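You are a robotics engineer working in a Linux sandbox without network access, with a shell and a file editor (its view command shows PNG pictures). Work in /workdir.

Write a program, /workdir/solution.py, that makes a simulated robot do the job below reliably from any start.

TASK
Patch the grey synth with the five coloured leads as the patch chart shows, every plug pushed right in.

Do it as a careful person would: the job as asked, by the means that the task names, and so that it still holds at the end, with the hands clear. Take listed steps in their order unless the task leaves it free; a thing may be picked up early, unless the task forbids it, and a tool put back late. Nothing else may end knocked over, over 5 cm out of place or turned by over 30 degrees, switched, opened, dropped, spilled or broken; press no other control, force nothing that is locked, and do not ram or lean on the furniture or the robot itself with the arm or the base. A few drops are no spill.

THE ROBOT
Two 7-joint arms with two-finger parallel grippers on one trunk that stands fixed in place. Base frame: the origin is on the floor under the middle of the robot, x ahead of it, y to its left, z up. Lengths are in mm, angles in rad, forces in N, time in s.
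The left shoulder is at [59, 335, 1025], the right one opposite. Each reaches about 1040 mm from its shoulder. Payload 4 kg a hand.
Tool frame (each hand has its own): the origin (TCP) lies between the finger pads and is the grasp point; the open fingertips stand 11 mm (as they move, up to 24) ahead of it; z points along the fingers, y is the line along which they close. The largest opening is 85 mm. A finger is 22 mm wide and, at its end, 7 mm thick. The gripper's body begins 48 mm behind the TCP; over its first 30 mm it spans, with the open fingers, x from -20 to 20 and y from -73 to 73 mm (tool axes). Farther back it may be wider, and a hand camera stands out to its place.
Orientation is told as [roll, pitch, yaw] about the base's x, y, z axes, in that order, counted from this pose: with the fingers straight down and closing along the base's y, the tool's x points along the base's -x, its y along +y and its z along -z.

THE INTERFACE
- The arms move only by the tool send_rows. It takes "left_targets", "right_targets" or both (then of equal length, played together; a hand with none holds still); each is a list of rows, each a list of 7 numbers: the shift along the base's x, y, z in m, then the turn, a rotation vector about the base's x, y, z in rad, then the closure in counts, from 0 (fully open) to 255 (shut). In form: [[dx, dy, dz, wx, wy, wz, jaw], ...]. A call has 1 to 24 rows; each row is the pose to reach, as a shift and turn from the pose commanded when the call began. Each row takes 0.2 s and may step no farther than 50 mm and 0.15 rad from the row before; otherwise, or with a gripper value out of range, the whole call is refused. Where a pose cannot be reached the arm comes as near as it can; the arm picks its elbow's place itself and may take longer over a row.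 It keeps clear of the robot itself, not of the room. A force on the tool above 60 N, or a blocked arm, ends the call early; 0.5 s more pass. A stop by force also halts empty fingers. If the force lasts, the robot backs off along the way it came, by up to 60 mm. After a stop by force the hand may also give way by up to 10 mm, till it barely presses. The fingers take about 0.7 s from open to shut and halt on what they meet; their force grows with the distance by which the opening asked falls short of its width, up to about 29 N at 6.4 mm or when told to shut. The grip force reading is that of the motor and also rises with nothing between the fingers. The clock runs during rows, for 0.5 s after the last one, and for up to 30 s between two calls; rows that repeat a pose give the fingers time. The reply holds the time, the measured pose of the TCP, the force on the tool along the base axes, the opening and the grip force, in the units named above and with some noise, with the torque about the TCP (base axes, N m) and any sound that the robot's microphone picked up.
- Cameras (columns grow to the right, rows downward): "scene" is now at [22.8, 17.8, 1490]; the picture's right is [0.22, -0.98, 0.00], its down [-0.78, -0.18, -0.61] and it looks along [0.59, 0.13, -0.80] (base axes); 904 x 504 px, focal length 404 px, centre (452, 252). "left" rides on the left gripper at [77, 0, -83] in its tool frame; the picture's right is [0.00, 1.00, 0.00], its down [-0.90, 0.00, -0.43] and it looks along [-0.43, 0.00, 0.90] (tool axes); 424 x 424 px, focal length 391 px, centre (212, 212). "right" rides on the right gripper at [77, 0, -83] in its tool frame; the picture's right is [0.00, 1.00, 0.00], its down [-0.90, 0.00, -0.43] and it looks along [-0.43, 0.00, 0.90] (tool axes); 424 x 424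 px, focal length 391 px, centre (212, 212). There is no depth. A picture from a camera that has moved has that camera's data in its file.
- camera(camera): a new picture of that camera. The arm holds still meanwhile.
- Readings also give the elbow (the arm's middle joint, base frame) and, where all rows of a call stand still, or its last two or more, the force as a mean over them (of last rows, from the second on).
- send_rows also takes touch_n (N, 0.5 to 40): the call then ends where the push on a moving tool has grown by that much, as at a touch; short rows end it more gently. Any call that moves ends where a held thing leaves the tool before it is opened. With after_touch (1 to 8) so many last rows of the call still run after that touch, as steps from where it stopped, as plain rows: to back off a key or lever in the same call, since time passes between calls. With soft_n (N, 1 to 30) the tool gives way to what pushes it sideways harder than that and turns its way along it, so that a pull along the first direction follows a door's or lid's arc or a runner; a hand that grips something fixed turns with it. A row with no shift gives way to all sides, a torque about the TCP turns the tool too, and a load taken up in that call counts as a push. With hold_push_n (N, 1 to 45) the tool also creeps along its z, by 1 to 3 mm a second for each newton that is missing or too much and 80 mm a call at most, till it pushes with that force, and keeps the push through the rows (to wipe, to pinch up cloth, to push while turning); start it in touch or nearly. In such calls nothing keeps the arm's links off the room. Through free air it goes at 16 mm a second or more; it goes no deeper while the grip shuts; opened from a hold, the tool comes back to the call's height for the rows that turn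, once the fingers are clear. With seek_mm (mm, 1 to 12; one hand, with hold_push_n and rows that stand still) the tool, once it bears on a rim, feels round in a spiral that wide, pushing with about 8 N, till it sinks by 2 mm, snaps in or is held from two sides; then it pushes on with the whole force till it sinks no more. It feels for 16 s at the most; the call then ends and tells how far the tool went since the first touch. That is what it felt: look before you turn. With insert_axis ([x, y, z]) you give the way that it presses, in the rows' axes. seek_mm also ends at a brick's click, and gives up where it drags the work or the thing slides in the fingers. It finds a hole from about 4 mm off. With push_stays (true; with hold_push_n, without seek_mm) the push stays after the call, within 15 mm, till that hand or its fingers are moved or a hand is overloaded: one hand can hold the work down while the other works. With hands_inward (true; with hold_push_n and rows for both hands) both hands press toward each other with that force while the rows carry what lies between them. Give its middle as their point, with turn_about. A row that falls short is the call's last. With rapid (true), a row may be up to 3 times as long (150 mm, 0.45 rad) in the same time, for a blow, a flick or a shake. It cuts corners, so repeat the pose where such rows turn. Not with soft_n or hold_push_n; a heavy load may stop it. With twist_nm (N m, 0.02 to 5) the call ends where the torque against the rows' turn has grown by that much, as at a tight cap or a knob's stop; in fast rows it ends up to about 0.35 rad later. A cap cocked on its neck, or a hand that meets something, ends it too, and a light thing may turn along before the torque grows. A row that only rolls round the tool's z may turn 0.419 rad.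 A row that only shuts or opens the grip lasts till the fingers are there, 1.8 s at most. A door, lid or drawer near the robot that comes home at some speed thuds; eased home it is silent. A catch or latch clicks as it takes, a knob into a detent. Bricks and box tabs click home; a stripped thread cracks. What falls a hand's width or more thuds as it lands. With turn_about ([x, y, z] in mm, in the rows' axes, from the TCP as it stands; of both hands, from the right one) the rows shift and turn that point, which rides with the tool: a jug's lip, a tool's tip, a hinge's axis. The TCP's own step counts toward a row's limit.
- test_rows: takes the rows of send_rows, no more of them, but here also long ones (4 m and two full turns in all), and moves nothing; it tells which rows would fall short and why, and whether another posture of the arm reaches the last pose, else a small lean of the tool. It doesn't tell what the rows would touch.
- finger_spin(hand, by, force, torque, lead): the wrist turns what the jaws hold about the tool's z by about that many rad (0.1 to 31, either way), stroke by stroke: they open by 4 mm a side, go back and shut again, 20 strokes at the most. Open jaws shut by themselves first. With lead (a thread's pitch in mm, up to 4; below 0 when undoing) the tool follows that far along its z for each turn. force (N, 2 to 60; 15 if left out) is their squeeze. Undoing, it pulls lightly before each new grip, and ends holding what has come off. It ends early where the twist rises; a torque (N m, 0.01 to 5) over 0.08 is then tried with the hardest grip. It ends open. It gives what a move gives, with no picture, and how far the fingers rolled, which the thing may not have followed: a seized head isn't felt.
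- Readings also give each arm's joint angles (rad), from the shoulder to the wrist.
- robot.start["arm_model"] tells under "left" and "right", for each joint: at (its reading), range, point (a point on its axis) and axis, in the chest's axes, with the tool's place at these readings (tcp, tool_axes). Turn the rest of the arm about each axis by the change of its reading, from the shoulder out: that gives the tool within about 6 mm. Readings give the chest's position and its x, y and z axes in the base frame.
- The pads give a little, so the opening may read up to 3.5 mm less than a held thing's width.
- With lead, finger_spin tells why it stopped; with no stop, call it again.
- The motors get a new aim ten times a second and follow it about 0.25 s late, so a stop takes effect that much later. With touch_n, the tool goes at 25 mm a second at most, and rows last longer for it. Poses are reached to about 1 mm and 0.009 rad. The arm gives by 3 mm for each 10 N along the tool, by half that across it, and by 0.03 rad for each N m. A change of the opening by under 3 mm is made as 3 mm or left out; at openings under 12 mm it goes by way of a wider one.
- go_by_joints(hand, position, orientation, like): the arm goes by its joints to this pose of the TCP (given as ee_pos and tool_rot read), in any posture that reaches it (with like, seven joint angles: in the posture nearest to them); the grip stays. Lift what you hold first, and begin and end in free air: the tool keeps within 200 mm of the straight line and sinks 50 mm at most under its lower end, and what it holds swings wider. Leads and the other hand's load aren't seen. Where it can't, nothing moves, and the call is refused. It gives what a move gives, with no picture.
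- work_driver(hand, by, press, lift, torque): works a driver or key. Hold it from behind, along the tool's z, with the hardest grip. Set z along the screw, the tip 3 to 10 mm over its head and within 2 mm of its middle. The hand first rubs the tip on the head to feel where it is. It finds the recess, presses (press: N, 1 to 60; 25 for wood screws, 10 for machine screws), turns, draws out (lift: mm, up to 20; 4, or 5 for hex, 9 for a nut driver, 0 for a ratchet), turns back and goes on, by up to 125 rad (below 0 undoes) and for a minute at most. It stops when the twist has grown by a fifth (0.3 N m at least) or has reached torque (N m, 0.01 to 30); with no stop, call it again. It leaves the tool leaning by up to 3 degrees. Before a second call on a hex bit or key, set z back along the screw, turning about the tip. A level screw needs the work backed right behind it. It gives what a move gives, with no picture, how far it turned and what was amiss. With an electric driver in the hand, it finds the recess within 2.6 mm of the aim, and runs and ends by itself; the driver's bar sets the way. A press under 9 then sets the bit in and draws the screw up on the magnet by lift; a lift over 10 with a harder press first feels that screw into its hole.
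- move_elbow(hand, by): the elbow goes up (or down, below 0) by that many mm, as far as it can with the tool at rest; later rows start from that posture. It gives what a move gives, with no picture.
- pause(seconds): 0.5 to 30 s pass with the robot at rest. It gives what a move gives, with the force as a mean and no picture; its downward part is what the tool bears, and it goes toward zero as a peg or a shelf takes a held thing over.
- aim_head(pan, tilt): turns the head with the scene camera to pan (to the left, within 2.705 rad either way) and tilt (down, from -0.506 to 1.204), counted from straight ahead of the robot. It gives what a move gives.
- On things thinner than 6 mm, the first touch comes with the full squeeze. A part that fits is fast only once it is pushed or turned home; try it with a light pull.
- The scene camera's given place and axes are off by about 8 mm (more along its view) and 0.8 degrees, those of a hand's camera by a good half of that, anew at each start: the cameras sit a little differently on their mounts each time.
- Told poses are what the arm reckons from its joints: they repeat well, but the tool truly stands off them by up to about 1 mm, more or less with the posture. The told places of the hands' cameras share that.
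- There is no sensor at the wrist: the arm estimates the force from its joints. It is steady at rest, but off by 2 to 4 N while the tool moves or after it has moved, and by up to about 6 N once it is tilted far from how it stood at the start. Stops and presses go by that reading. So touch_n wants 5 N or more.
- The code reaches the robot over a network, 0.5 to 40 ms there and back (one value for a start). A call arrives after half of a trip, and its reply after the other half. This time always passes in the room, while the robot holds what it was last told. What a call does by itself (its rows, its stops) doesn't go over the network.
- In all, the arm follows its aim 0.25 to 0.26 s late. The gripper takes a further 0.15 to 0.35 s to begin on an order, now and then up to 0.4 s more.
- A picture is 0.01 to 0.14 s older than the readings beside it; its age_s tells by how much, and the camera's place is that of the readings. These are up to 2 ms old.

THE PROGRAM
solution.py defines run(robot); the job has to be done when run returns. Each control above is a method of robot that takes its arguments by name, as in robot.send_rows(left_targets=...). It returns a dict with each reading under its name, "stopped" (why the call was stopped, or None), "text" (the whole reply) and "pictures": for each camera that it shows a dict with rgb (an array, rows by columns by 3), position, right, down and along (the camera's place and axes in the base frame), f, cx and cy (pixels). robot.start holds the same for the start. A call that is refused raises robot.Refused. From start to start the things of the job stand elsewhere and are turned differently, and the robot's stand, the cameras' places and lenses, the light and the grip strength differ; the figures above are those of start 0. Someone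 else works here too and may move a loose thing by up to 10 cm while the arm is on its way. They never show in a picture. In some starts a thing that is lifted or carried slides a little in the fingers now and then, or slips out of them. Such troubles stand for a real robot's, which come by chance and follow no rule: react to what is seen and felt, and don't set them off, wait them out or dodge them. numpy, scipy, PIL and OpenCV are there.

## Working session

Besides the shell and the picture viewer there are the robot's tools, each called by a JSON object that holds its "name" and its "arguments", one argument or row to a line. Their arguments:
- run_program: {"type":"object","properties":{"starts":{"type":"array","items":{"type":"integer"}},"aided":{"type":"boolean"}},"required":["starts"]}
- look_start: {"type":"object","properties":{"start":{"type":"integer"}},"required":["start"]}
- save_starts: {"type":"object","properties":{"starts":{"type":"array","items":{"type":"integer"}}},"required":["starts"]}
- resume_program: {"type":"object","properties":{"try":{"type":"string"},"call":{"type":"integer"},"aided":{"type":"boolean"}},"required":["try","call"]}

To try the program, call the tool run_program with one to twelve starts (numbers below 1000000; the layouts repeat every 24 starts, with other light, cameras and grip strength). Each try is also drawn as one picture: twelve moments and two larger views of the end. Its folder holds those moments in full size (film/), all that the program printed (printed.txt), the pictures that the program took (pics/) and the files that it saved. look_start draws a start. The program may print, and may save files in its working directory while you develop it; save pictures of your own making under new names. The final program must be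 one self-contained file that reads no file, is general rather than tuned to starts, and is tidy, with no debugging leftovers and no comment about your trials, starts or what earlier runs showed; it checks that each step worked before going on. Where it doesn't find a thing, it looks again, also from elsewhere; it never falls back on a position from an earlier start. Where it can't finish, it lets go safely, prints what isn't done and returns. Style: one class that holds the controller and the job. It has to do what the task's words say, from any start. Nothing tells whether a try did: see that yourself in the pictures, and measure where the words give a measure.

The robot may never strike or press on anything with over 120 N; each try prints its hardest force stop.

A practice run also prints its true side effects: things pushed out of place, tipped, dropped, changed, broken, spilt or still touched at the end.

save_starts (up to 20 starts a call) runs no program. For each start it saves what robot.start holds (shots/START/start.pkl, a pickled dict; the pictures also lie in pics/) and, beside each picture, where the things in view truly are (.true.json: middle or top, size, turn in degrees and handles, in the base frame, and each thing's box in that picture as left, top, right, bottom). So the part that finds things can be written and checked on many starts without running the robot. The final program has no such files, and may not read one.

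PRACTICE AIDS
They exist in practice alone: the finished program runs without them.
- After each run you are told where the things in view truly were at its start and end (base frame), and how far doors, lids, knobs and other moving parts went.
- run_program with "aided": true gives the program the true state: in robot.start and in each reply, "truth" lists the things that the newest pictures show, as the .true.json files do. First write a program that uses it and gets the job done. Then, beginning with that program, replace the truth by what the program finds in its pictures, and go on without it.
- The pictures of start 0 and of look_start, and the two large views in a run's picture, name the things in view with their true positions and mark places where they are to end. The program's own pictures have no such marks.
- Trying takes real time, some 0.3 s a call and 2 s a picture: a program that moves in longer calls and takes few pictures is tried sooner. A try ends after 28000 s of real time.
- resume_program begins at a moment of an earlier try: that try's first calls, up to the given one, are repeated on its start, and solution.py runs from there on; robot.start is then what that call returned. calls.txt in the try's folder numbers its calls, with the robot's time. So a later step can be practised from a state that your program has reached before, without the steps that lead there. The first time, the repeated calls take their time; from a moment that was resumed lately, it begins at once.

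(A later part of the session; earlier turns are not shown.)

```bash
cd /workdir && cat src/f_act.py
```

```text
    # ------------------------------------------------------------------ handling a plug

    def look_closely(self, grasp, way, point):
        """Maps the table afresh from over a grasp, with the arm ready to take a point of the tool along a way."""
        station = (*grasp[:2], TABLE + 230, grasp[3], 0.35)
        if not self.reaches(camera_pose(*station)):
            station = (max(grasp[0], 450), np.clip(grasp[1], -130, self.wall - 70), TABLE + 230, 0, 0.2)
        self.draw_map(*self.look_from(station, then=[grasp, *(shifted(pose, -point) for pose in way)]), fresh=0.35)

    def grip(self, grasp, jaw):
        """Comes down on a grasp and shuts the fingers. Gives their opening, or 0 if something is in the way."""
        self.set_jaw(jaw)
        over = grasp + np.r_[20 * UP, 0, 0, 0]
        if not self.travel(np.r_[over[:2], self.pose()[2], over[3:]], over, step=20, rest=2):
            return 0
        self.settle(over)
        before = self.force()
        arrived = self.travel(grasp, step=6, rest=2)
        self.note('down', self.pose() - grasp, self.force() - before)
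        if not arrived or (self.force() - before)[2] > 6 or self.pose()[2] > grasp[2] + 1.8:
            return 0
        if jaw == FOR_CORD:
            self.nudge(-1.5 * UP)     # a cord is so thin that the fingertips have to touch the table
        self.set_jaw(SHUT)
        return self.set_jaw(SHUT)

    def let_go(self):
        """Opens the fingers a little and leaves the way they point, till the hand is high over everything."""
        if self.jaw == SHUT:
            self.set_jaw(FOR_PLUG)
            self.set_jaw(FOR_PLUG)
        for _ in range(3):
            here = self.pose()
            away = here + np.r_[-self.tool()[1][:, 2] * np.clip(TABLE + 135 - here[2], 0, 110), 0, 0, 0]
            if self.travel(away, np.r_[away[:2], max(here[2], TABLE + 190), here[3], 0, here[5]], step=25):
                return

    def carry(self, *stops, point=TCP):
        """Like travel, but slowly and minding the force, lest something that has caught shift the synth."""
        for index, stop in enumerate(stops, 1):
            self.travel(stop, point=point, step=15, rest=2 * (index == len(stops)), touch_n=SNAG_FORCE)
            if (self.state['stopped'] or self.state['left_grip_width'] < 1
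                    or np.linalg.norm((self.pose(point) - stop)[:3]) > 6):
                self.note('   stalled', self.force(), self.state['left_grip_width'])
                return False
        return True

    def lifting(self, start):
        """The poses by which a lead is lifted from a hand pose till it hangs free in front of the synth."""
        u, d, _ = self.local(start[:3])
        top = self.at([u, np.clip(d, 100, 130), HANG_HEIGHT])
        top[:2] = max(top[0], 450), np.clip(top[1], -80, self.wall - 70)
        return [np.r_[start[:2], TABLE + CARRY_HEIGHT, start[3:]], np.r_[top, 0, 0, HANG_TILT]]

    def in_front(self, jack):
        """The pose of a plug's tip from which the hand looks at a jack."""
        return self.facing(JACKS[jack, 0], 55, CARRY_HEIGHT + 10, 0.42)

    def way_to(self, jack, start, landing):
        """The poses of a plug's tip from the table to the front of a jack.

        With a landing path the whole lead is lifted, and draped over the others so that its second plug lies free.
        """
        way = self.lifting(start)
        return [*(way + landing if landing else way[:1]), self.in_front(jack)]

    def deliver(self, colour, hold, jack, landing, start):
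        """Carries a plug to its jack and pushes it home; if that fails, lays it down at the start of its way."""
        if landing:
            self.drapes.append((colour, landing[0]))
        if self.carry(*self.way_to(jack, self.pose(hold.tip), landing), point=hold.tip) and self.insert(hold, jack):
            self.filled[jack] = colour
            self.checked &= len(self.filled) < 2 * len(COLOURS)
        else:
            self.put_back(start, hold.tip)

    def put_back(self, start, tip):
        here = self.pose(tip)
        if self.state['left_grip_width'] < PLUG_RADIUS:
            return
        over = [np.r_[pose[:2], max(here[2], TABLE + CARRY_HEIGHT), pose[3:]] for pose in (here, start)]
        if np.linalg.norm(here[:2] - start[:2]) > 15:
            self.travel(*over, point=tip, step=15)
        self.travel(start + np.r_[20 * UP, 0, 0, 0], point=tip, step=15)
        self.carry(start + np.r_[4 * UP, 0, 0, 0], point=tip)

    def lean_at(self, jack):
        return lean_for(jack, frozenset(self.filled))

    def jack_axes(self, jack):
        """The directions into a jack, and to the right and up as the hand leans there."""
        return hand_axes(self.panel[2], self.lean_at(jack), 0) * [1, 1, -1]

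    def jack_pose(self, jack, tilt, *offset):
        """The hand's pose, told for the pin's tip, at an offset along a jack's axes."""
        place = self.at(JACKS[jack]) + np.median(self.offsets, 0) + self.jack_axes(jack) @ offset
        return np.r_[place, self.panel[2], self.lean_at(jack), tilt]

    def depth(self, tip, jack):
        return (self.pose(tip)[:3] - self.at(JACKS[jack])) @ ahead(self.panel[2])

    def rock(self, tip):
        """Rocks the pushing hand about the pin, which frees one that binds in its jack."""
        _, axes = self.tool()
        swings = np.sin(np.arange(1, 9) * np.pi / 4)
        turns = [*np.outer(0.07 * swings, axes[:, 1]), *np.outer(0.04 * swings, axes[:, 2]), np.zeros(3)]
        self.send([np.r_[0, 0, 0, turn] for turn in turns], turn_about=(axes @ tip - 8 * ahead(self.panel[2])).tolist())

    def push_home(self, tip, jack, pushed, unloaded):
        """Pushes a plug on from the depth commanded so far, and eases off. Tells whether it snapped in."""
        forward, _, up = self.jack_axes(jack).T
        way, snapped = forward + 0.08 * up, False
        for target in (max(pushed, 12), 19, 19, 22, 22, 25, 25, 28):
            if target == pushed > 12:
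                self.rock(tip)
            else:
                self.nudge((target - pushed) * way)
            pushed, depth = target, self.depth(tip, jack)
            self.note(' push', pushed, (self.pose(tip)[:3] - self.at(JACKS[jack])) @ self.jack_axes(jack), self.force() - unloaded, 'SNAP' * self.heard('snap'))
            snapped = self.heard('snap') and depth > PIN_LENGTH - 6
            if snapped or not 7.3 < depth < PIN_LENGTH + 2.5 or (unloaded - self.force()) @ forward > PUSH_FORCE:
                break
        self.nudge((depth + 1 - pushed) * way, step=4)
        return snapped

    def feel_for(self, hold, jack):
        """Probes till the pin enters a jack. Gives the force before that and the pin's offset; None if it doesn't."""
        forward, _, up = self.jack_axes(jack).T
        for right, high in PROBES:
            aim = self.jack_pose(jack, hold.tilt, -4, right, high)
            self.travel(aim, point=hold.tip, step=3, rest=2)
            if self.state['left_grip_width'] < PLUG_RADIUS or not self.settle(aim, hold.tip):
                self.note('   unsettled', self.pose(hold.tip) - aim)
                return None
            unloaded = self.force()
            self.nudge(11 * forward)
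            self.note(' probe', right, high, round(hold.tilt, 2), (self.pose(hold.tip)[:3] - self.at(JACKS[jack])) @ self.jack_axes(jack), self.force() - unloaded, 'roll', round(aim[4], 2))
            if (depth := self.depth(hold.tip, jack)) > 3.3:
                return unloaded, self.pose(hold.tip)[:3] - self.at(JACKS[jack]) - depth * forward + SAG * up
            self.nudge(-11 * forward, step=4)
        return None

    def insert(self, hold, jack):
        """From in front of a jack, pushes the plug home; else ends there again.

        If the pin jams in the mouth, the hand sweeps any cord down from the jack and tilts for a dip of the plug.
        """
        forward, _, up = self.jack_axes(jack).T
        level, dips, sweep = hold.tilt, list(DIPS), [(-12, 0, 0)]
        while dips:
            hold.tilt = level + dips.pop(0)
            self.checked = self.follow_panel(self.look())
            over = self.jack_pose(jack, hold.tilt, -14, 0, CARRY_HEIGHT + 5 - JACKS[jack, 2])
            if not self.checked:
                return False
            entered = (self.carry(over, *(self.jack_pose(jack, hold.tilt, *offset) for offset in sweep), point=hold.tip)
                       and self.feel_for(hold, jack))
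            if entered:
                unloaded, offset = entered
                if self.push_home(hold.tip, jack, 7, unloaded):
                    self.offsets.append(offset)
                    return True
                shift = offset - np.median(self.offsets, 0)
                hold.tip, sweep = hold.tip - shift @ self.tool()[1], [(-6, 0, 15), (-6, 0, -14), (-6, 0, 0)]
                dips.sort(key=lambda dip: abs(dip - shift @ up / PIN_LENGTH))
            self.nudge(-max(self.depth(hold.tip, jack) + 14, 0) * forward, step=4)
            if not (self.travel(over, self.in_front(jack), point=hold.tip, step=12, rest=3) and entered):
                break
        self.checked = False
        return False

    def grip_at_jack(self, jack, out=0.0, then=()):
        """Grips a plug that stands in a jack, that far out. Gives its tip and tilt in the hand; None if it has none."""
        grip = next(iter(self.grips_at(jack, self.filled)), None)
        if grip is None:
            raise RuntimeError(f'the {self.filled[jack]} plug cannot be got at')
        high, over, on = (self.jack_pose(jack, grip[0], PIN_LENGTH - out, 0, height) for height in (150, 50, 0))
        hold, self.jaw = SimpleNamespace(tip=tip_in(grip), tilt=grip[0]), FOR_PLUG
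        if not (self.fly(*(shifted(pose, -hold.tip) for pose in (high, on, *then)))
                and self.travel(over, point=hold.tip, step=25) and self.carry(on, point=hold.tip)):
            return None
        hold.unloaded = self.force()
        self.set_jaw(SHUT)
        return hold if abs(self.set_jaw(SHUT) - 2 * PLUG_RADIUS) < 2 else None

    def press_in(self, jack, out):
        if hold := self.grip_at_jack(jack, out):
            self.push_home(hold.tip, jack, PIN_LENGTH - out, hold.unloaded)
        self.let_go()

    def unplug(self, hold, jack):
        """Draws the plug in the hand out of its jack and clear of the others. Tells whether it came."""
        forward, popped, self.checked = ahead(self.panel[2]), self.popped, False
        for _ in range(8):
            self.nudge(-3 * forward)
            self.note(' pull', self.depth(hold.tip, jack), self.force() - hold.unloaded)
            if (self.force() - hold.unloaded) @ forward > PUSH_FORCE:
                self.nudge((PIN_LENGTH - self.depth(hold.tip, jack) + 7) * forward)
                return False
        self.popped = popped
        del self.filled[jack]
        return True

    def drape_again(self, colour):
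        """Takes a lead's first plug out and back by another way, as the fingers can't get at its second one."""
        _, jack, landing = self.plan([colour])
        self.note('==', colour, 'again', jack, self.local(landing[0][:3]).round())
        hold = self.grip_at_jack(jack, then=self.way_to(jack, self.in_front(jack), landing))
        if hold and self.unplug(hold, jack):
            self.carry(self.jack_pose(jack, hold.tilt, -18, 0, CARRY_HEIGHT - JACKS[jack, 2]), point=hold.tip)
            self.deliver(colour, hold, jack, landing, self.facing(JACKS[jack, 0], 180, PLUG_RADIUS, hold.tilt))
        self.let_go()

    def lay_out(self, colour):
        """Tows a lead whose plugs the fingers can't get at by its cord, to where they can."""
        self.setbacks[colour] += 1
        self.note('==', colour, 'lay')
        if (rough := self.pinch_for(colour)) is None:
            return
        self.attempts.append((colour, rough))
        self.look_closely(rough, self.tow_for(colour, rough) or [], TCP)
        grasp = self.pinch_for(colour, near=rough)
        way = grasp is not None and self.tow_for(colour, grasp)
        self.note('pinch at', self.uv(rough[[0, 1, 3]]), grasp is not None and self.uv(grasp[[0, 1, 3]]), rough[5])
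        if way and self.grip(grasp, FOR_CORD) > 0.9:
            self.note('tow', self.state['left_grip_width'], *(self.local(p[:3])[:2].round() for p in way))
            self.carry(*way)
        self.let_go()

    # ------------------------------------------------------------------ the job

    def check_panel(self):
        """Sees that the synth is in place and its plugs are in, more strictly after the pop of one coming out."""
        places = np.array([-110, 0, 125])
        views = self.look_from(*[self.panel_station(u, self.panel[2]) for u in places])
        if not self.follow_panel(*views):
            self.find_panel()
            return
        empty = {jack for view in views for _, jack, _ in self.sight_jacks(view)}
        self.filled = {jack: colour for jack, colour in self.filled.items() if jack not in empty}
        outs = {jack: self.stands_out(views[np.abs(places - JACKS[jack, 0]).argmin()], jack) for jack in self.filled}
        self.note('inspect', *(f'{self.filled[jack][0]}{jack}:{out:.1f}' for jack, out in outs.items()))
        self.checked, limit, self.popped = True, 2.5 if self.popped else 6, False
        for jack, out in outs.items():
            if out > limit:
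                self.press_in(jack, out)
                self.checked = False

    def place(self, plug, jack, landing):
        """Takes a plug to its jack, if a close look bears out that the fingers have room for it."""
        self.note('==', plug.colour, jack, self.uv(plug.pose), 'room', round(self.room_at(plug)), 'landing', landing and self.local(landing[0][:3]).round())
        grips = self.grips_at(jack, self.filled)
        grasp = self.grasp_for(plug.pose, grips)
        hold = held(plug.pose, grasp)
        way = self.way_to(jack, shifted(grasp, hold.tip), landing)
        self.look_closely(grasp, [*way, self.jack_pose(jack, hold.tilt, PIN_LENGTH, 0, 0)], hold.tip)
        found = [other for other in self.ready_plugs(plug.colour, grips)
                 if np.linalg.norm((other.pose - plug.pose)[:2]) < 12]
        self.note('close', [(self.uv(other.pose), round(other.score, 2), round(self.room_at(other))) for other in self.loose_plugs(plug.colour)], len(found))
        self.attempts.append((plug.colour, plug.pose))
        if found:
            closer = self.grasp_for(found[0].pose, grips)
            closer[3] = nearest_turn(closer[3], grasp[3])
            if abs(self.grip(closer, FOR_PLUG) - 2 * PLUG_RADIUS) < 2:
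                self.note('shut', self.state['left_grip_width'])
                hold = held(found[0].pose, self.pose())
                self.deliver(plug.colour, hold, jack, landing, self.pose(hold.tip))
            self.let_go()

    def next_step(self):
        """The lead to deal with next, its jack and, if both its plugs are loose, the path that lays down the other."""
        for colour in COLOURS:
            if len(empty := self.empty_jacks(colour)) == 1:
                return colour, *empty, None
        return self.plan([colour for colour in COLOURS if self.empty_jacks(colour)])

    def patch_all(self):
        self.clear_the_stage()
        self.patch = self.find_patch(self.find_panel())
        self.note('panel', self.panel, self.mount, len(self.sightings), 'wall', round(self.wall), 'edge', round(self.edge), self.patch)
        searches = 0
        for _ in range(ROUNDS):
            if self.popped or not self.checked:
                self.check_panel()
            elif len(self.filled) == 2 * len(COLOURS):
                return
            elif not self.survey(*SURVEYS[searches % len(SURVEYS)]):
                self.note('no jacks seen')
                self.checked, searches = False, searches + 1
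            else:
                colour, jack, landing = self.next_step()
                if plugs := self.ready_plugs(colour, self.grips_at(jack, self.filled)):
                    self.place(plugs[0], jack, landing)
                    searches = 0
                else:
                    if searches or self.loose_plugs(colour):
                        (self.lay_out if landing else self.drape_again)(colour)
                    searches += 1
        raise RuntimeError('too many attempts failed')

    def run(self):
        try:
            self.patch_all()
        except (RuntimeError, self.robot.Refused) as trouble:
            open_leads = [colour for colour in COLOURS if list(self.filled.values()).count(colour) < 2]
            print(f'Not done: {trouble}. Leads not patched: {", ".join(open_leads) or "none"}.')
        self.let_go()
        self.fly(HOME)


def run(robot):
    Patcher(robot).run()
```

```bash
cd /workdir && cat src/c_see.py src/d_map.py src/z_dbg.py; cat mk.sh dg.sh lg.sh seg.sh mp.py
```

```text
    # ------------------------------------------------------------------ pictures

    def look(self, camera='left'):
        """A new picture, with its colour cast taken out."""
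        picture = self.robot.camera(camera=camera)['pictures'][camera]
        rgb = np.asarray(picture['rgb'], np.float32)
        grey = rgb.mean(2)
        neutral = (grey > 40) & (grey < 235) & (np.ptp(rgb, axis=2) < 0.25 * grey)
        if neutral.sum() > 500:
            rgb = rgb / np.median(rgb[neutral] / grey[neutral][:, None], 0)
        return SimpleNamespace(
            rgb=cv2.GaussianBlur(rgb, (0, 0), 0.6), on_hand=camera == 'left', tool=self.tool(),
            place=np.array(picture['position'], float), f=picture['f'],
            axes=np.array([picture['right'], picture['down'], picture['along']], float).T,
            centre=np.array([picture['cx'], picture['cy']]) - 0.5)

    def look_from(self, *stations, then=()):
        """Pictures with the hand's camera at each station (x, y, z, yaw, tilt), ready for the poses to follow."""
        self.jaw, views = OPEN, []
        for station in stations:
            self.fly(camera_pose(*station), *then)
            views.append(self.look())
        return views

    def project(self, view, points):
        seen = (points - view.place) @ view.axes
        if view.on_hand:
            seen = (seen - self.mount[:3]) @ Rotation.from_rotvec(self.mount[3:]).as_matrix()
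        return view.centre + view.f * seen[..., :2] / np.maximum(seen[..., 2:], 1)

    # ------------------------------------------------------------------ the synth

    def at(self, places):
        """Base coordinates of places (u, d, h)."""
        x, y, yaw = self.panel
        return [x, y, TABLE] + np.asarray(places, float) @ [ahead(yaw - np.pi / 2), -ahead(yaw), UP]

    def local(self, points):
        """The places (u, d, h) of points in base coordinates."""
        x, y, yaw = self.panel
        return (np.asarray(points, float) - [x, y, TABLE]) @ np.transpose([ahead(yaw - np.pi / 2), -ahead(yaw), UP])

    def best_pose(self, view, parts, poses):
        """The pose (x, y, yaw) at which a model fits a view best, and its score.

        Each part is a set of points (ahead, left, height), an image and the weight of its mean at these points.
        """
        scores = np.concatenate([
            sum(weight * sample(image, self.project(view, placed(points + TABLE * UP, some))).mean(1)
                for points, image, weight in parts)
            for some in np.array_split(poses, 1 + len(poses) // 10000)])
        return poses[scores.argmax()], scores.max()

    def match_synth(self, view, poses):
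        """Fits a grey box with brown cheeks to a view, starting from the best of the poses given."""
        red, green, blue = cv2.split(view.rgb)
        warm = (red - blue) / (red + blue + 20)
        brown = np.clip(warm / 0.2, 0, 1) * np.clip((red - green) / (red + green + 20) / 0.08, 0, 1)
        cheeks = np.r_[grid(np.linspace(5, 90, 7), (-154, 154), [100]), grid([-1], (-154, 154), np.linspace(10, 90, 7))]
        beside = np.r_[grid((15, 45, 80), (-140, 140), [97]), grid([0], (-140, 140), (20, 50, 80))]
        lid = grid((8, 30, 88), np.linspace(-135, 135, 10), [97])
        parts = (cheeks, brown, 1), (beside, brown, -0.7), (lid, np.clip(-warm / 0.06, -1, 1), 0.4)
        rough, _ = self.best_pose(view, parts, poses)
        return self.best_pose(view, parts, rough + grid(span(16, 2), span(8, 1), span(0.1, 0.01)))

    def read_chart(self, view):
        """Which jacks the chart's drawing of the panel joins by each colour; None if it doesn't read clearly."""
        def drawn(places):
            down = CHART_SCALE * (JACKS[0, 2] - places[:, 2])
            return np.c_[-down * np.sin(CHART_LEAN), -CHART_SCALE * places[:, 0], CHART_HEIGHT - down * np.cos(CHART_LEAN)]
        fits, _, saturation = tints(view.rgb)
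        grey = view.rgb.mean(2)
        light = grey / cv2.medianBlur(np.clip(grey, 1, 255).astype(np.uint8), 41)
        marked = np.maximum.reduce([*fits.values(), np.clip(2.2 - 2.5 * light, 0, 1)])
        bluish = np.clip((view.rgb[..., 2] - view.rgb[..., 0]) / (grey + 10) / 0.15, 0, 1) * (1 - marked)
        dots = np.concatenate([JACKS + [u, 0, h] for u, h in ((0, 0), (3, 0), (-3, 0), (0, 3), (0, -3))])
        band, paper = grid((-138, -104, 124, 138), [0], (68, 82)), grid((-138, -124, 104, 140), [0], (30, 44))
        parts = ((drawn(dots), marked, 1), (drawn(JACKS + [19, 0, 0]), marked, -0.5),
                 (drawn(band), bluish, 0.4), (drawn(paper), bluish, -0.4))
        rough, _ = self.best_pose(view, parts, grid(np.arange(780, 1060, 8), np.arange(-100, 480, 6), span(0.42, 0.06)))
        pose, score = self.best_pose(view, parts, rough + grid(span(12, 2), span(6, 1), span(0.06, 0.015)))
        pixels = self.project(view, placed(drawn(dots) + TABLE * UP, pose)[0])
        fits['white'] = np.clip(2.5 * light - 1.6, 0, 1) * (saturation < 0.2)
        patch = {}
        for colour, fit in fits.items():
            rows = sample(fit, pixels).reshape(-1, 2, len(JACKS) // 2).mean(0)
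            second, first = np.sort(rows)[:, -2:].T
            if score < 0.7 or (first < 0.4).any() or (second > first / 2).any():
                return None
            patch[colour] = (int(rows[0].argmax()), int(rows[1].argmax()) + len(JACKS) // 2)
        self.chart = pose
        return patch if len(set(sum(patch.values(), ()))) == 2 * len(patch) else None

    def find_patch(self, overview):
        """Reads the chart until two pictures agree."""
        self.chart = self.panel + [220, 0, 0]
        readings = [self.read_chart(overview)]
        for aside, back in ((0, 330), (-70, 340), (70, 340), (-140, 360), (140, 360), (0, 300)):
            station = (self.chart[0] - back, min(self.chart[1] + aside, self.wall - 120), TABLE + 430, 0, 1.05)
            patch = self.read_chart(*self.look_from(station))
            if patch and patch in readings:
                return patch
            readings.append(patch)
        raise RuntimeError('the chart could not be read')

    def find_edges(self, view):
        """The x of the bright table's front edge and the y of its left one, where the wall is."""
        def darkest_step(xs, ys, axis, inward):
            points = grid(xs, ys, [TABLE]).reshape(len(xs), len(ys), 3)
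            inside, outside = (sample(light, self.project(view, points + way * np.array(inward))) for way in (1, -1))
            return np.median(inside - outside, 1 - axis).argmax()
        light = np.log(view.rgb.mean(2) + 5)
        xs, ys = np.arange(250, self.panel[0] - 150, 2), np.arange(self.panel[1] + 200, 700, 2)
        front = xs[darkest_step(xs, self.panel[1] + span(220, 10), 0, (7, 0, 0))]
        return np.array([front, ys[darkest_step(front + np.arange(20, 400, 10), ys, 1, (0, -7, 0))]])

    def plugs_shown(self, view):
        """The filled jacks where a view shows the plug; white is too like the panel to be told."""
        fits, barrel = tints(view.rgb)[0], grid([0], (6, 14, 22), [0])
        return {jack for jack, colour in self.filled.items() if colour in fits
                and sample(fits[colour], self.project(view, self.at(JACKS[jack] + barrel))).mean() > 0.6}

    def sight_jacks(self, view, reach=4):
        """Sightings of the empty jacks that show within reach of where they are expected."""
        across, step = span(7 + reach, 0.25), 0.25
        patch = grid(across, [0], across)
        ring = np.clip((np.hypot(*np.meshgrid(span(7, step), span(7, step))) - 5.5) / 0.8 + 0.5, 0, 1)
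        grey, found = view.rgb.mean(2), []
        for jack in set(range(len(JACKS))) - self.plugs_shown(view):
            pixels = self.project(view, self.at(JACKS[jack] + patch))
            if pixels.min() < 0 or pixels.max() > len(grey) - 1:
                continue
            fit = cv2.matchTemplate(sample(grey, pixels).reshape(len(across), -1), ring.astype(np.float32),
                                    cv2.TM_CCOEFF_NORMED)
            best = np.unravel_index(fit.argmax(), fit.shape)
            if fit.max() > 0.7 and 0 < min(best) and max(best) < len(fit) - 1:
                u, h = np.array(ndimage.center_of_mass(np.maximum(fit - fit.max() + 0.04, 0))) * step - reach
                found.append((view, jack, self.project(view, self.at(JACKS[jack] + [u, 0, h]))))
        return found

    def fit_panel(self):
        """Fits the panel's pose and the camera's seat to all sightings. Gives the usual miss in pixels."""
        def misses(values):
            self.panel, self.mount = values[:3], values[3:]
            jacks = self.at(JACKS)
            return np.concatenate([self.project(view, jacks[jack]) - pixel for view, jack, pixel in self.sightings]
                                  + [self.mount / ([8] * 3 + [0.016] * 3)])
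        fit = least_squares(misses, np.r_[self.panel, self.mount], loss='soft_l1',
                            x_scale=[1, 1, 0.005] + [1] * 3 + [0.005] * 3)
        return np.median(np.abs(misses(fit.x)))

    def follow_panel(self, *views):
        """Takes up small shifts of the synth. Tells whether its jacks and plugs are still about where they were."""
        sightings, before = [sighting for view in views for sighting in self.sight_jacks(view, 7)], self.panel

        def misses(panel):
            self.panel = panel
            jacks = self.at(JACKS)
            return np.concatenate([self.project(view, jacks[jack]) - pixel for view, jack, pixel in sightings]
                                  + [(panel - before) / [4, 4, 0.01]])
        fit = least_squares(misses, before, loss='soft_l1', x_scale=[1, 1, 0.005])
        miss = np.median(np.abs(misses(fit.x)))
        self.note('   follow', len(sightings), round(miss, 2), (self.panel - before) * [1, 1, 100])
        return miss < 1.5 and len(sightings) + sum(len(self.plugs_shown(view)) for view in views) > len(views)

    def panel_station(self, u, yaw):
        """A station from which the hand's camera sees a part of the panel as squarely as the arm allows."""
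        stations = [(*self.at([u, d, 215]), yaw, tilt) for d, tilt in ((110, 0.78), (90, 0.67), (70, 0.55))]
        return next((station for station in stations if self.reaches(camera_pose(*station))), stations[-1])

    def find_panel(self):
        """Finds the synth with the head camera, then measures its jacks with the hand's. Gives the head's view."""
        anywhere = grid(np.arange(480, 880, 10), np.arange(-200, 520, 5), span(0.7, 0.07))
        for pan, hand_y in ((0.25, 340), (0.05, 340), (0.4, -100)):
            self.fly(np.array([360, hand_y, 1120, 0, 0, 0]))
            self.state = self.robot.aim_head(pan=pan, tilt=0.85)
            overview = self.look('scene')
            self.panel, score = self.match_synth(overview, anywhere)
            if score < 0.5:
                continue
            rough, corner = self.panel, self.find_edges(overview)
            self.edge, self.wall = corner
            view, = self.look_from((*self.at([0, 150, 340]), rough[2], 0.78))
            self.panel, _ = self.match_synth(view, rough + grid(span(40, 4), span(40, 3), span(0.16, 0.02)))
            self.sightings = self.sight_jacks(view, 9)
            if len(self.sightings) < 2:
                continue
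            self.fit_panel()
            for view in self.look_from(*[self.panel_station(u, self.panel[2] / 2 + turn)
                                         for u, turn in ((-70, 0), (0, -0.5), (0, 0.5), (70, 0))]):
                self.sightings += self.sight_jacks(view, 7)
                miss = self.fit_panel()
            if miss < 1 and len(self.sightings) > 7:
                self.edge, self.wall = corner + (self.panel - rough)[:2]
                return overview
        raise RuntimeError('the synth was not found')

    def stands_out(self, view, jack):
        """How far the back of a plug's barrel shows out from where it is when right in; zero if it doesn't show."""
        colour, shifts, aside = self.filled[jack], span(12, 0.1), 4.7
        image = np.log(view.rgb.mean(2) + 5) if colour == 'white' else tints(view.rgb)[0][colour]
        back, outward = self.at(JACKS[jack] + [0, BARREL_FRONT - BARREL_BACK, 0]), -ahead(self.panel[2])
        side = np.cross(outward, back - view.place)
        rim = np.sqrt(PLUG_RADIUS ** 2 - aside ** 2) * abs((back - view.place) @ outward) / np.linalg.norm(side)
        edges = grid(rim + shifts, np.outer((-1, 1), aside + span(0.5, 0.5)).ravel())
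        profile = sample(image, self.project(view, back + edges @ [outward, side / np.linalg.norm(side)]))
        fall = -ndimage.gaussian_filter1d(profile.reshape(len(shifts), -1).mean(1), 5, order=1, mode='nearest')
        return shifts[fall.argmax()] if fall.max() > 0.004 else 0.0

    # ------------------------------------------------------------------ the leads on the table

    def read_map(self, layer, points):
        return sample(layer, points[..., :2] - self.map.corner)

    def draw_map(self, view, fresh=0.0):
        """Enters a view in the map where no view has looked more steeply down, and in a cone fresh wide."""
        pixels = self.project(view, self.map.points).astype(np.float32)
        rows, columns = (np.indices(view.rgb.shape[:2]) - view.centre[::-1, None, None]) / view.f
        clear = np.uint8((rows < 0.09) | (np.abs(columns) < 0.3))
        hidden = [grid((-161, 161), (3, -102), (0, 102))]
        hidden += [JACKS[jack] + grid((-8, 8), (0, 42), (-8, 8)) for jack in self.filled]
        for box in hidden:
            cv2.fillConvexPoly(clear, cv2.convexHull(np.int32(self.project(view, self.at(box)).round())), 0)
        seen = cv2.remap(clear, pixels, None, cv2.INTER_NEAREST) > 0
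        rgb = cv2.remap(view.rgb, pixels, None, cv2.INTER_LINEAR, borderMode=cv2.BORDER_REPLICATE)
        layers, hue, saturation = tints(rgb)
        layers['white'] = np.clip(3 - 10 * saturation, 0, 1) * bright_strips(
            rgb.mean(2), np.maximum.reduce([*layers.values()]), seen & (self.map.points[..., 0] > self.edge + 12))
        tan = np.uint8((saturation > 0.3) & (np.abs(hue - 28) < 13) & seen & (self.map.points[..., 0] > self.edge + 25))
        layers['foreign'] = cv2.dilate(cv2.erode(tan, np.ones((7, 7))), np.ones((35, 35)))
        slant = np.linalg.norm(self.map.points[..., :2] - view.place[:2], axis=2) / (view.place[2] - TABLE)
        better = seen & (slant < np.maximum(self.map.slant, fresh))
        self.map.slant[better] = slant[better]
        for name, layer in layers.items():
            self.map.layers.setdefault(name, np.zeros(seen.shape, np.float32))[better] = layer[better]

    def survey(self, apart, out, height):
        """Maps the table round the synth, a pixel to the mm. Tells whether the synth is where it was."""
        corner = np.round(self.panel[:2]) - [400, 450]
        x, y = np.meshgrid(np.arange(620) + corner[0], np.arange(900) + corner[1])
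        self.map = SimpleNamespace(corner=corner, layers={}, slant=np.full(x.shape, np.inf),
                                   points=np.dstack([x, y, np.full(x.shape, TABLE + PLUG_RADIUS)]))
        places = self.at([(-apart, out, height), (0, out + 30, height), (apart, out, height)])
        places[:, 1] = np.clip(places[:, 1], -150, self.wall - 110)
        views = self.look_from(*[(*place, 0, 0.52) for place in places[::1 if self.pose()[1] > self.panel[1] else -1]])
        for view in views:
            self.draw_map(view)
        return any(self.sight_jacks(view) or len(self.plugs_shown(view)) > 1 for view in views)

    def match_plug(self, colour, poses):
        """How well a plug of that colour fits the map at each pose (x, y, yaw)."""
        barrel = grid(np.linspace(-15.5, 11.5, 10), (-4.5, -2, 0, 2, 4.5))
        tail = grid(np.arange(-40, -18, 3), [0])
        sides = grid(np.linspace(-15, 11, 8), (-7.5, 7.5))
        ends = np.r_[grid((14.5, 17, 21), (-4.5, -3, 3, 4.5)), grid((-19, -23, -27), (-6, 6))]
        return sum(weight * self.read_map(self.map.layers[colour], placed(points, poses)).mean(1)
                   for points, weight in ((barrel, 0.75), (tail, 0.25), (sides, -0.4), (ends, -0.6)))

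    def loose_plugs(self, colour):
        """The plugs of that colour that the map shows on the table."""
        thick = cv2.blur(self.map.layers[colour], (9, 9)) > 0.7
        thick &= cv2.blur(self.map.layers[colour], (35, 35)) < 0.62
        spots = self.map.points[::2, ::2, :2][thick[::2, ::2]]
        if not len(spots):
            return []
        poses = np.array([(x, y, yaw) for x, y in spots for yaw in np.arange(0, 2 * np.pi, np.pi / 15)])
        scores = np.concatenate([self.match_plug(colour, some) for some in np.array_split(poses, 1 + len(poses) // 9999)])
        plugs = []
        while len(plugs) < 2 - list(self.filled.values()).count(colour) and scores.max() > 0.35:
            pose = poses[scores.argmax()]
            for size in (1, 0.25):
                trials = pose + size * grid(span(3, 1), span(3, 1), span(0.16, 0.04))
                fits = self.match_plug(colour, trials)
                pose = trials[fits.argmax()]
            along, aside = relative(poses, pose)
            scores[(np.abs(along) < 25) & (np.abs(aside) < 9)] = 0
            if fits.max() > 0.5:
                plugs.append(SimpleNamespace(colour=colour, pose=pose, score=fits.max()))
        return plugs

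    def mapped_points(self, colour):
        """The x and y of points on the lead of that colour."""
        mask = cv2.morphologyEx(np.uint8(self.map.layers[colour] > 0.45), cv2.MORPH_OPEN, np.ones((2, 2)))
        _, labels, stats, _ = cv2.connectedComponentsWithStats(mask)
        solid = (mask > 0) & (stats[labels, cv2.CC_STAT_AREA] > 30) & (self.map.points[..., 0] > self.edge + 10)
        return self.map.points[::2, ::2, :2][solid[::2, ::2]]

    def cord_pieces(self, colour):
        """Poses (x, y, yaw) on straight pieces of the cord of that colour, each in one of its two directions."""
        line, sides = grid(span(12, 3), [0]), grid(span(12, 4), (-4.5, 4.5))
        spots = self.mapped_points(colour)
        poses = np.array([(x, y, yaw) for x, y in spots for yaw in span(np.pi / 2, np.pi / 30)[1:]]).reshape(-1, 3)
        fits = sum(weight * self.read_map(self.map.layers[colour], placed(points, poses)).mean(1)
                   for points, weight in ((line, 1), (sides, -1)))
        pieces = []
        while fits.max(initial=0) > 0.55:
            pieces.append(poses[fits.argmax()])
            fits[np.linalg.norm(poses[:, :2] - pieces[-1][:2], axis=1) < 7] = 0
        return pieces


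import pickle as _pk, time as _tm, traceback as _tb
np.set_printoptions(precision=2, suppress=True, linewidth=220, legacy='1.25')
class _Robot:
    def __init__(s, r): s.r = r; s.start = r.start; s.Refused = r.Refused; s.n = 0; s.log = open('log.txt', 'w'); s.rec = []; s.truth = {}; s.state = None; s.t0 = _tm.time()
    def __getattr__(s, k):
        f = getattr(s.r, k)
        def g(**kw):
            r = f(**kw); s.n += 1
            if k == 'move_elbow': print('   [%d] elbow' % s.n, s.state and s.state['left_elbow'], r['left_elbow'], np.subtract(r['left_ee_pos'], s.state['left_ee_pos']) if s.state else '', r['text'][:0], file=s.log, flush=True)
            if k == 'go_by_joints':
                d = np.array(r['left_joint angles']) - kw['like']
                if np.abs(d).max() > 0.15: print('   [%d] JOINTS OFF' % s.n, np.array(kw['like']), d, file=s.log, flush=True)
            extra = [l[:130] for l in r['text'].split('\n') if l != 'heard: snap' and any(w in l for w in ('heard', 'leant', 'short', 'block', 'left the', 'slid', 'could not'))]
            if extra or r.get('stopped'): print('   [%d]' % s.n, (r.get('stopped') or '')[:110], extra, file=s.log, flush=True)
            if 'left_ee_pos' in r: s.state = {a: b for a, b in r.items() if a not in ('pictures', 'truth')}
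            if k == 'camera':
                s.truth = r.get('truth') or []
                s.rec.append(dict(n=s.n, cam=kw['camera'], pic={a: b for a, b in r['pictures'][kw['camera']].items() if a != 'rgb'}, truth=s.truth, state=s.state))
            return r
        return g
class _Dbg(Patcher):
    def note(s, *a): print('[%d]' % s.robot.n, *a, file=s.robot.log, flush=True)
    def uv(s, p): return (*s.local([*p[:2], 0])[:2].round().astype(int).tolist(), round(np.degrees(nearest_turn(p[2] - s.panel[2], 0))))
    def next_step(s):
        s.note('loose', ' '.join(c[0].upper() + str(s.uv(p.pose)) for c in COLOURS for p in s.loose_plugs(c)))
        col = {'red': (255, 0, 0), 'green': (0, 255, 0), 'blue': (60, 60, 255), 'yellow': (255, 255, 0), 'white': (255, 255, 255), 'foreign': (90, 0, 90)}
        V = sum(s.map.layers[k][..., None] * np.array(col[k]) for k in col) + (s.map.slant < 9)[..., None] * 40
        cv2.imwrite('map%03d.png' % s.robot.n, np.clip(V, 0, 255).astype(np.uint8).transpose(1, 0, 2)[::-1, ::-1, ::-1])
        t = _tm.process_time(); r = Patcher.next_step(s); s.note('plan cost time', round(_tm.process_time() - t, 1)); return r
    def look(s, camera='left'):
        v = Patcher.look(s, camera); s.robot.rec[-1].update(panel=s.panel, mount=s.mount, filled=dict(s.filled), jaw=s.jaw, wall=s.wall, edge=s.edge)
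        if s.jaw == SHUT and 0:
            p, R = s.tool()
            for t in s.robot.truth:
                if t['name'].endswith('plug') and np.linalg.norm(t['centre'] - p) < 35: s.note('   true in hand', R.T @ (t['centre'] - p), t['yaw'], t['tilt'])
        return v
    def send(s, rows, **k):
        a, A = s.tool(); want = s.foresee(s.posture(), [(a + 1000 * np.array(r[:3]), Rotation.from_rotvec(r[3:6]).as_matrix() @ A) for r in rows])[-1, 0] if len(rows) > 4 and 'turn_about' not in k else None
        Patcher.send(s, rows, **k)
        if want is not None and not s.state['stopped'] and np.abs(s.posture()[0] - want).max() > 0.3: s.note('   MISPREDICTED', want, s.posture()[0])
    def travel(s, *a, **k):
        ok = Patcher.travel(s, *a, **k)
        if not ok and (s.state['stopped'] or k.get('rest', 1)): s.note('   NOT ARRIVED', np.array(a[-1]), s.pose(k.get('point', TCP)), np.array(s.state['left_joint angles']), s.state['left_elbow'])
        s.elbow = max(getattr(s, 'elbow', -999), s.state['left_elbow'][1] - s.wall) if s.chart is not None else -999
        return ok
def run(robot):
    r = _Robot(robot); p = _Dbg(r)
    try: p.run()
    except Exception: _tb.print_exc(file=r.log); print('EXC')
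    p.note('end', p.state['time_s'], 'real', round(_tm.time() - r.t0), 'elbow', round(p.elbow), len(p.filled)); print('filled', len(p.filled), 'time', p.state['time_s'], 'attempts', len(p.attempts))
    _pk.dump(r.rec, open('rec.pkl', 'wb'))
cd /workdir; if [ "$1" = final ]; then cat src/[a-y]_*.py > solution.py; else cat src/*.py > solution.py; fi; python3 -m pyflakes solution.py 2>/dev/null; python3 -c "import solution"
# usage: dg.sh RUN starts...  only the unusual lines
W=${W:-120} H=400 sh lg.sh "$@" | grep -v -E "\] == (red|green|blue|white|yellow) [0-9]|panel|inspect|\] end|^\[[24]\] NOT ARR" | awk '/ probe /{n++; if(n>2) next} !/ probe /{if(n>2) print "   (" n " probes)"; n=0} {print}'
# usage: lg.sh RUN [starts...]  short digest
r=$1; shift
for s in "$@"; do echo "#### $r $s"; grep -v -E " push|down|plan cost|loose|close|shut 1[12]|follow| probe 0.0 0.0 0.[23][69] . *[456]|\] elbow|posture| pull|MISPRED|JOINTS OFF| probe 0.0 0.0 0.2[5-7] . *[456]" runs/${r}_start$s/log.txt | sed -e "s/{'red.*//" -e 's/  */ /g' -e 's/left hand out of reach, approached as far as the arm can/REACH/' -e 's/ (1 is at the shoulder)//' -e 's/the force on the tool changed by as much as was asked; the commanded pose now l.*/TOUCH/' -e 's/landing None//' -e 's/landing \[ */L[/' -e 's/ 360.\]/]/' | cut -c1-${W:-150} | head -${H:-40}; done
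# usage: seg.sh RUN_startN from to
awk -v a=$2 -v b=$3 '{ if (match($0,/\[[0-9]+\]/)) n=substr($0,RSTART+1,RLENGTH-2)+0; if (n>=a && n<=b) print }' runs/$1/log.txt | grep -v -E "plan cost|posture|took" | cut -c1-${4:-210}
import cv2,numpy as np,sys,re
ims=[]
for a in sys.argv[2:]:
    run,n=a.split(':'); im=cv2.imread(f'runs/{run[:3]}_start{run[4:]}/map{int(n):03d}.png')[150:600,130:830]
    cv2.putText(im,a,(3,16),0,0.6,(255,255,0),1); im[-1]=im[:,-1]=128; ims.append(cv2.resize(im,None,fx=0.7,fy=0.7,interpolation=cv2.INTER_AREA))
c=int(sys.argv[1]); ims+=[ims[0]*0]*(-len(ims)%c)
cv2.imwrite('v/a.png',np.vstack([np.hstack(ims[i:i+c]) for i in range(0,len(ims),c)]))
```

```bash
cd /workdir && cat mkres.py lays.py; W=140 sh dg.sh 023 32 26 | head -70; ls runs/023_start32/*.png | head -40
```

```text
# usage: mkres.py RUN_startN call body.py  -> solution.py = debug build + experiment
import sys,pickle,subprocess,re
run,call,body=sys.argv[1],int(sys.argv[2]),open(sys.argv[3]).read()
subprocess.run('sh mk.sh',shell=True)
R=[r for r in pickle.load(open(f'runs/{run}/rec.pkl','rb')) if r['n']<=call][-1]
s=int(re.findall(r'start(\d+)',run)[0])%24
M=pickle.load(open(f'shots/{s}/start.pkl','rb'))['arm_model']
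open('solution.py','a').write(f'''

class _Exp(_Dbg):
    def patch_all(s):
        s.robot.start = dict(s.robot.start, arm_model={dict(left=M['left'])!r})
        s.panel, s.mount, s.filled, s.wall, s.edge = np.array({list(map(float,R['panel']))}), np.array({list(map(float,R['mount']))}), {dict(R['filled'])!r}, {float(R['wall'])}, {float(R['edge'])}
        s.patch = {{'red':(0,9),'yellow':(4,7),'green':(5,10),'blue':(3,11),'white':(6,13)}}; s.chart = 0
'''+''.join('        '+l+'\n' for l in body.splitlines())+'''
    def run(s): s.patch_all()
_Dbg = _Exp
''')
import glob,re,cv2,numpy as np,sys
def events(runs):
    for r in runs:
        for f in sorted(glob.glob(f'runs/{r}_start*/log.txt')):
            prev=None; L=open(f).read().splitlines()
            for i,l in enumerate(L):
                m=re.match(r'\[(\d+)\] == (\w+) lay( \[\])?$',l)
                if m and i+1<len(L) and any('pinch at' in x for x in L[i+1:i+4]) and prev!=m[2]: yield f.split('/')[1],int(m[1]),m[2]
                m=re.match(r'\[(\d+)\] == (\w+) (\w+)',l)
                if m: prev=m[2] if m[3]=='lay' else None
if __name__=='__main__':
    ims=[]
    for run,n,c in events(sys.argv[1:]):
        im=cv2.imread(f'runs/{run}/map{n:03d}.png')[210:560,230:680].copy()
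        cv2.putText(im,f'{run[:3]}_{run[9:]}:{n} {c}',(3,340),0,0.6,(255,255,0),1); im[-1]=im[:,-1]=128; ims.append(cv2.resize(im,None,fx=0.7,fy=0.7,interpolation=cv2.INTER_AREA))
    c=5; ims+=[ims[0]*0]*(-len(ims)%c)
    cv2.imwrite('v/a.png',np.vstack([np.hstack(ims[i:i+c]) for i in range(0,len(ims),c)])); print(len(ims))
#### 023 32
[161] == yellow lay
[163] pinch at (116, 185, 13) (112, 174, 25) 0.0
[170] tow 2.8 [112. 174.] [175. 275.] [240. 120.]
[191] == yellow lay
[193] pinch at (209, 141, 37) (223, 158, 37) 0.0
[201] tow 2.4 [223. 158.] [276. 204.] [ 90. 240.]
[213] == white lay
[216] pinch at (34, 218, 19) (39, 231, 19) 0.0
[224] tow 2.8 [ 39. 231.] [ 61. 298.] [270. 150.]
[237] == yellow lay
[239] pinch at (229, 95, 103) (215, 99, 97) 0.0
[247] tow 2.8 [215. 99.] [235. 94.] [ -0. 270.]
[261] == yellow lay
[263] pinch at (7, 265, 37) (18, 277, 37) 0.0
[271] tow 2.4 [ 18. 277.] [ 28. 294.] [210. 150.]
[348] == yellow lay
[351] pinch at (155, 178, 49) (176, 186, 61) 0.0
[359] tow 1.5 [176. 186.] [194. 194.] [ 30. 270.]
[371] == yellow lay
[373] pinch at (24, 255, 19) (31, 272, 25) 0.0
[380] tow 1.5 [ 31. 272.] [ 41. 290.] [210. 210.]
[393] == yellow lay
#### 023 26
[113] probe 0.0 0.0 0.52 [ 4.95 -0.27 -1.04] [-4.6 -1.3 0.9] roll 0.52
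[221] == yellow lay
[223] pinch at (-37, 145, -38) (-46, 155, -38) 0.0
[231] tow 2.9 [-46. 155.] [-58. 171.] [ 60. 270.]
[245] == yellow lay
[248] pinch at (72, 286, -14) (77, 273, -14) 0.0
[255] tow 2.9 [ 77. 273.] [ 77. 293.] [-90. 240.]
[268] == yellow lay
[275] == yellow lay
[277] pinch at (-77, 255, -20) (-83, 268, -26) 0.0
[285] tow 2.9 [-83. 268.] [-91. 286.] [ 90. 240.]
runs/023_start32/film.png
runs/023_start32/map029.png
runs/023_start32/map063.png
runs/023_start32/map096.png
runs/023_start32/map132.png
runs/023_start32/map161.png
runs/023_start32/map183.png
runs/023_start32/map191.png
runs/023_start32/map213.png
runs/023_start32/map237.png
runs/023_start32/map261.png
runs/023_start32/map284.png
runs/023_start32/map318.png
runs/023_start32/map348.png
runs/023_start32/map371.png
runs/023_start32/map393.png
runs/023_start32/map400.png
runs/023_start32/map436.png
runs/023_start32/map464.png
runs/023_start32/map500.png
```

```bash
cd /workdir && python3 mp.py 3 023_32:161 023_32:191 023_32:213 023_32:237 023_32:261 023_32:284 023_32:348 023_32:371 023_32:400
```

```text
(no output)
```

View /workdir/v/a.png

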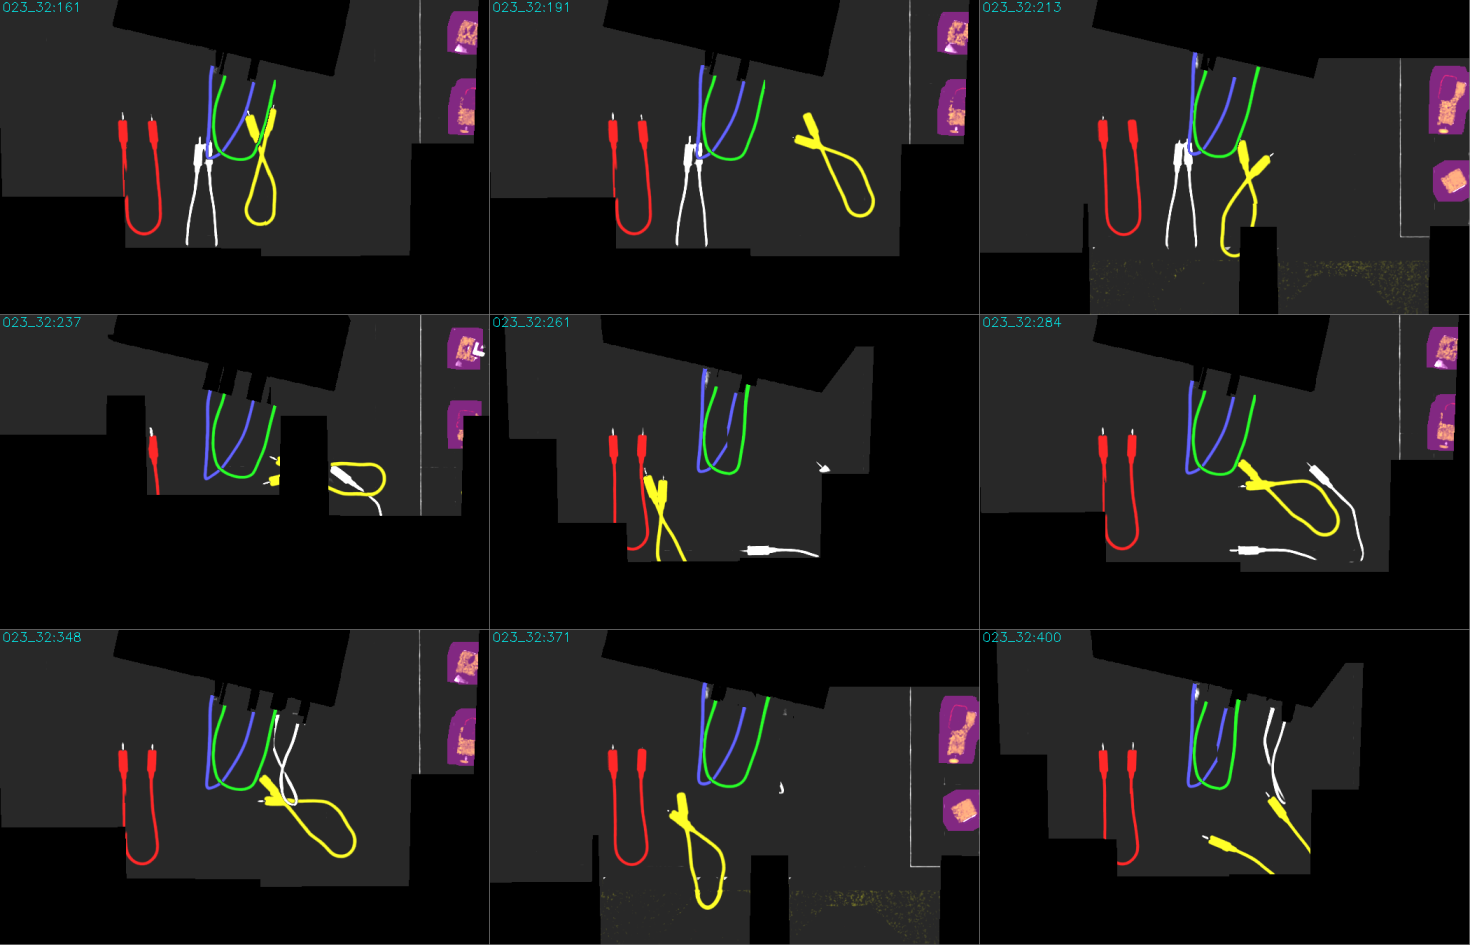

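```bash
cd /workdir && grep -n -E "== |probe|push" runs/023_start31/log.txt | awk '/== green 5/{f=1} f{print; n++} n>16{exit}' | cut -c1-150; echo; cat runs/02[13]_start*/log.txt | grep " probe " | sed -e 's/\[[0-9]*\]//' | python3 -c "
import sys,re,numpy as np
D=[]
for l in sys.stdin:
    v=[float(x) for x in re.findall(r'-?\d+\.?\d*',l)]; D.append(v)
D=np.array(D); print(len(D)); print(np.histogram(D[:,3],np.arange(-2,7.6,0.5)))
"; cat runs/02[13]_start*/log.txt | grep " push 12" | python3 -c "
import sys,re,numpy as np
D=np.array([[float(x) for x in re.findall(r'-?\d+\.?\d*',l)] for l in sys.stdin]); print(np.histogram(D[:,2],np.arange(3,13,0.5)))"
```

```text
42:[129] == green 5 (174, 186, -90) room 39 landing None
48:[146]  probe 0.0 0.0 0.26 [1.56 1.13 1.19] [-10.9   0.5   5.2] roll 0.0
49:[151]  probe 0.0 2.0 0.26 [4.78 0.86 2.03] [-4.9  0.6  0.4] roll 0.0
50:[152]  push 12 [7.28 0.89 1.96] [-8.   2.2  0.8] 
52:[164]  probe 0.0 0.0 0.39 [3.8  0.66 0.38] [-5.9  2.5  1.8] roll 0.0
53:[165]  push 12 [6.57 0.46 0.22] [-10.9   3.1   1.4] 
55:[177]  probe 0.0 0.0 0.16 [ 3.06  0.6  -1.08] [-7.9  1.7  1.6] roll 0.0
56:[180]  probe 0.0 2.0 0.16 [3.17 0.56 0.1 ] [-6.4  0.4 -0.4] roll 0.0
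57:[185]  probe 0.0 -2.0 0.16 [ 0.22  0.9  -2.76] [-10.1   1.7   2.2] roll 0.0
58:[190]  probe -1.8 1.0 0.16 [3.17 0.42 0.72] [-7.  -1.1  4.2] roll 0.0
59:[195]  probe 1.8 1.0 0.16 [3.02 0.76 0.74] [-6.8  2.   1. ] roll 0.0
60:[200]  probe -1.8 -1.0 0.16 [ 0.29 -1.02 -1.56] [-10.2   0.2   3.2] roll 0.0
61:[205]  probe 1.8 -1.0 0.16 [ 0.44  1.68 -0.73] [-10.6   1.4   4.9] roll 0.0
62:[210]  probe 0.0 4.0 0.16 [0.37 1.6  3.78] [-12.1   2.5   5.2] roll 0.0
63:[215]  probe -1.8 3.0 0.16 [2.76 0.36 1.7 ] [-8.2  0.7  0.5] roll 0.0
64:[220]  probe 1.8 3.0 0.16 [0.45 3.17 3.14] [-12.7   1.3   4.1] roll 0.0
65:[225]  probe -1.8 -3.0 0.16 [ 0.69 -0.98 -3.56] [-9.2  2.2  2.9] roll 0.0

239
(array([ 0,  0,  0,  0,  7, 17,  5,  2,  0,  3,  4,  7, 33, 88, 55, 12,  5,
        0,  1]), array([-2. , -1.5, -1. , -0.5,  0. ,  0.5,  1. ,  1.5,  2. ,  2.5,  3. ,
        3.5,  4. ,  4.5,  5. ,  5.5,  6. ,  6.5,  7. ,  7.5]))
(array([ 0,  0,  1,  0,  0,  0,  0,  1,  3, 12, 37, 77, 50, 16,  5,  0,  0,
        0,  0]), array([ 3. ,  3.5,  4. ,  4.5,  5. ,  5.5,  6. ,  6.5,  7. ,  7.5,  8. ,
        8.5,  9. ,  9.5, 10. , 10.5, 11. , 11.5, 12. , 12.5]))
```

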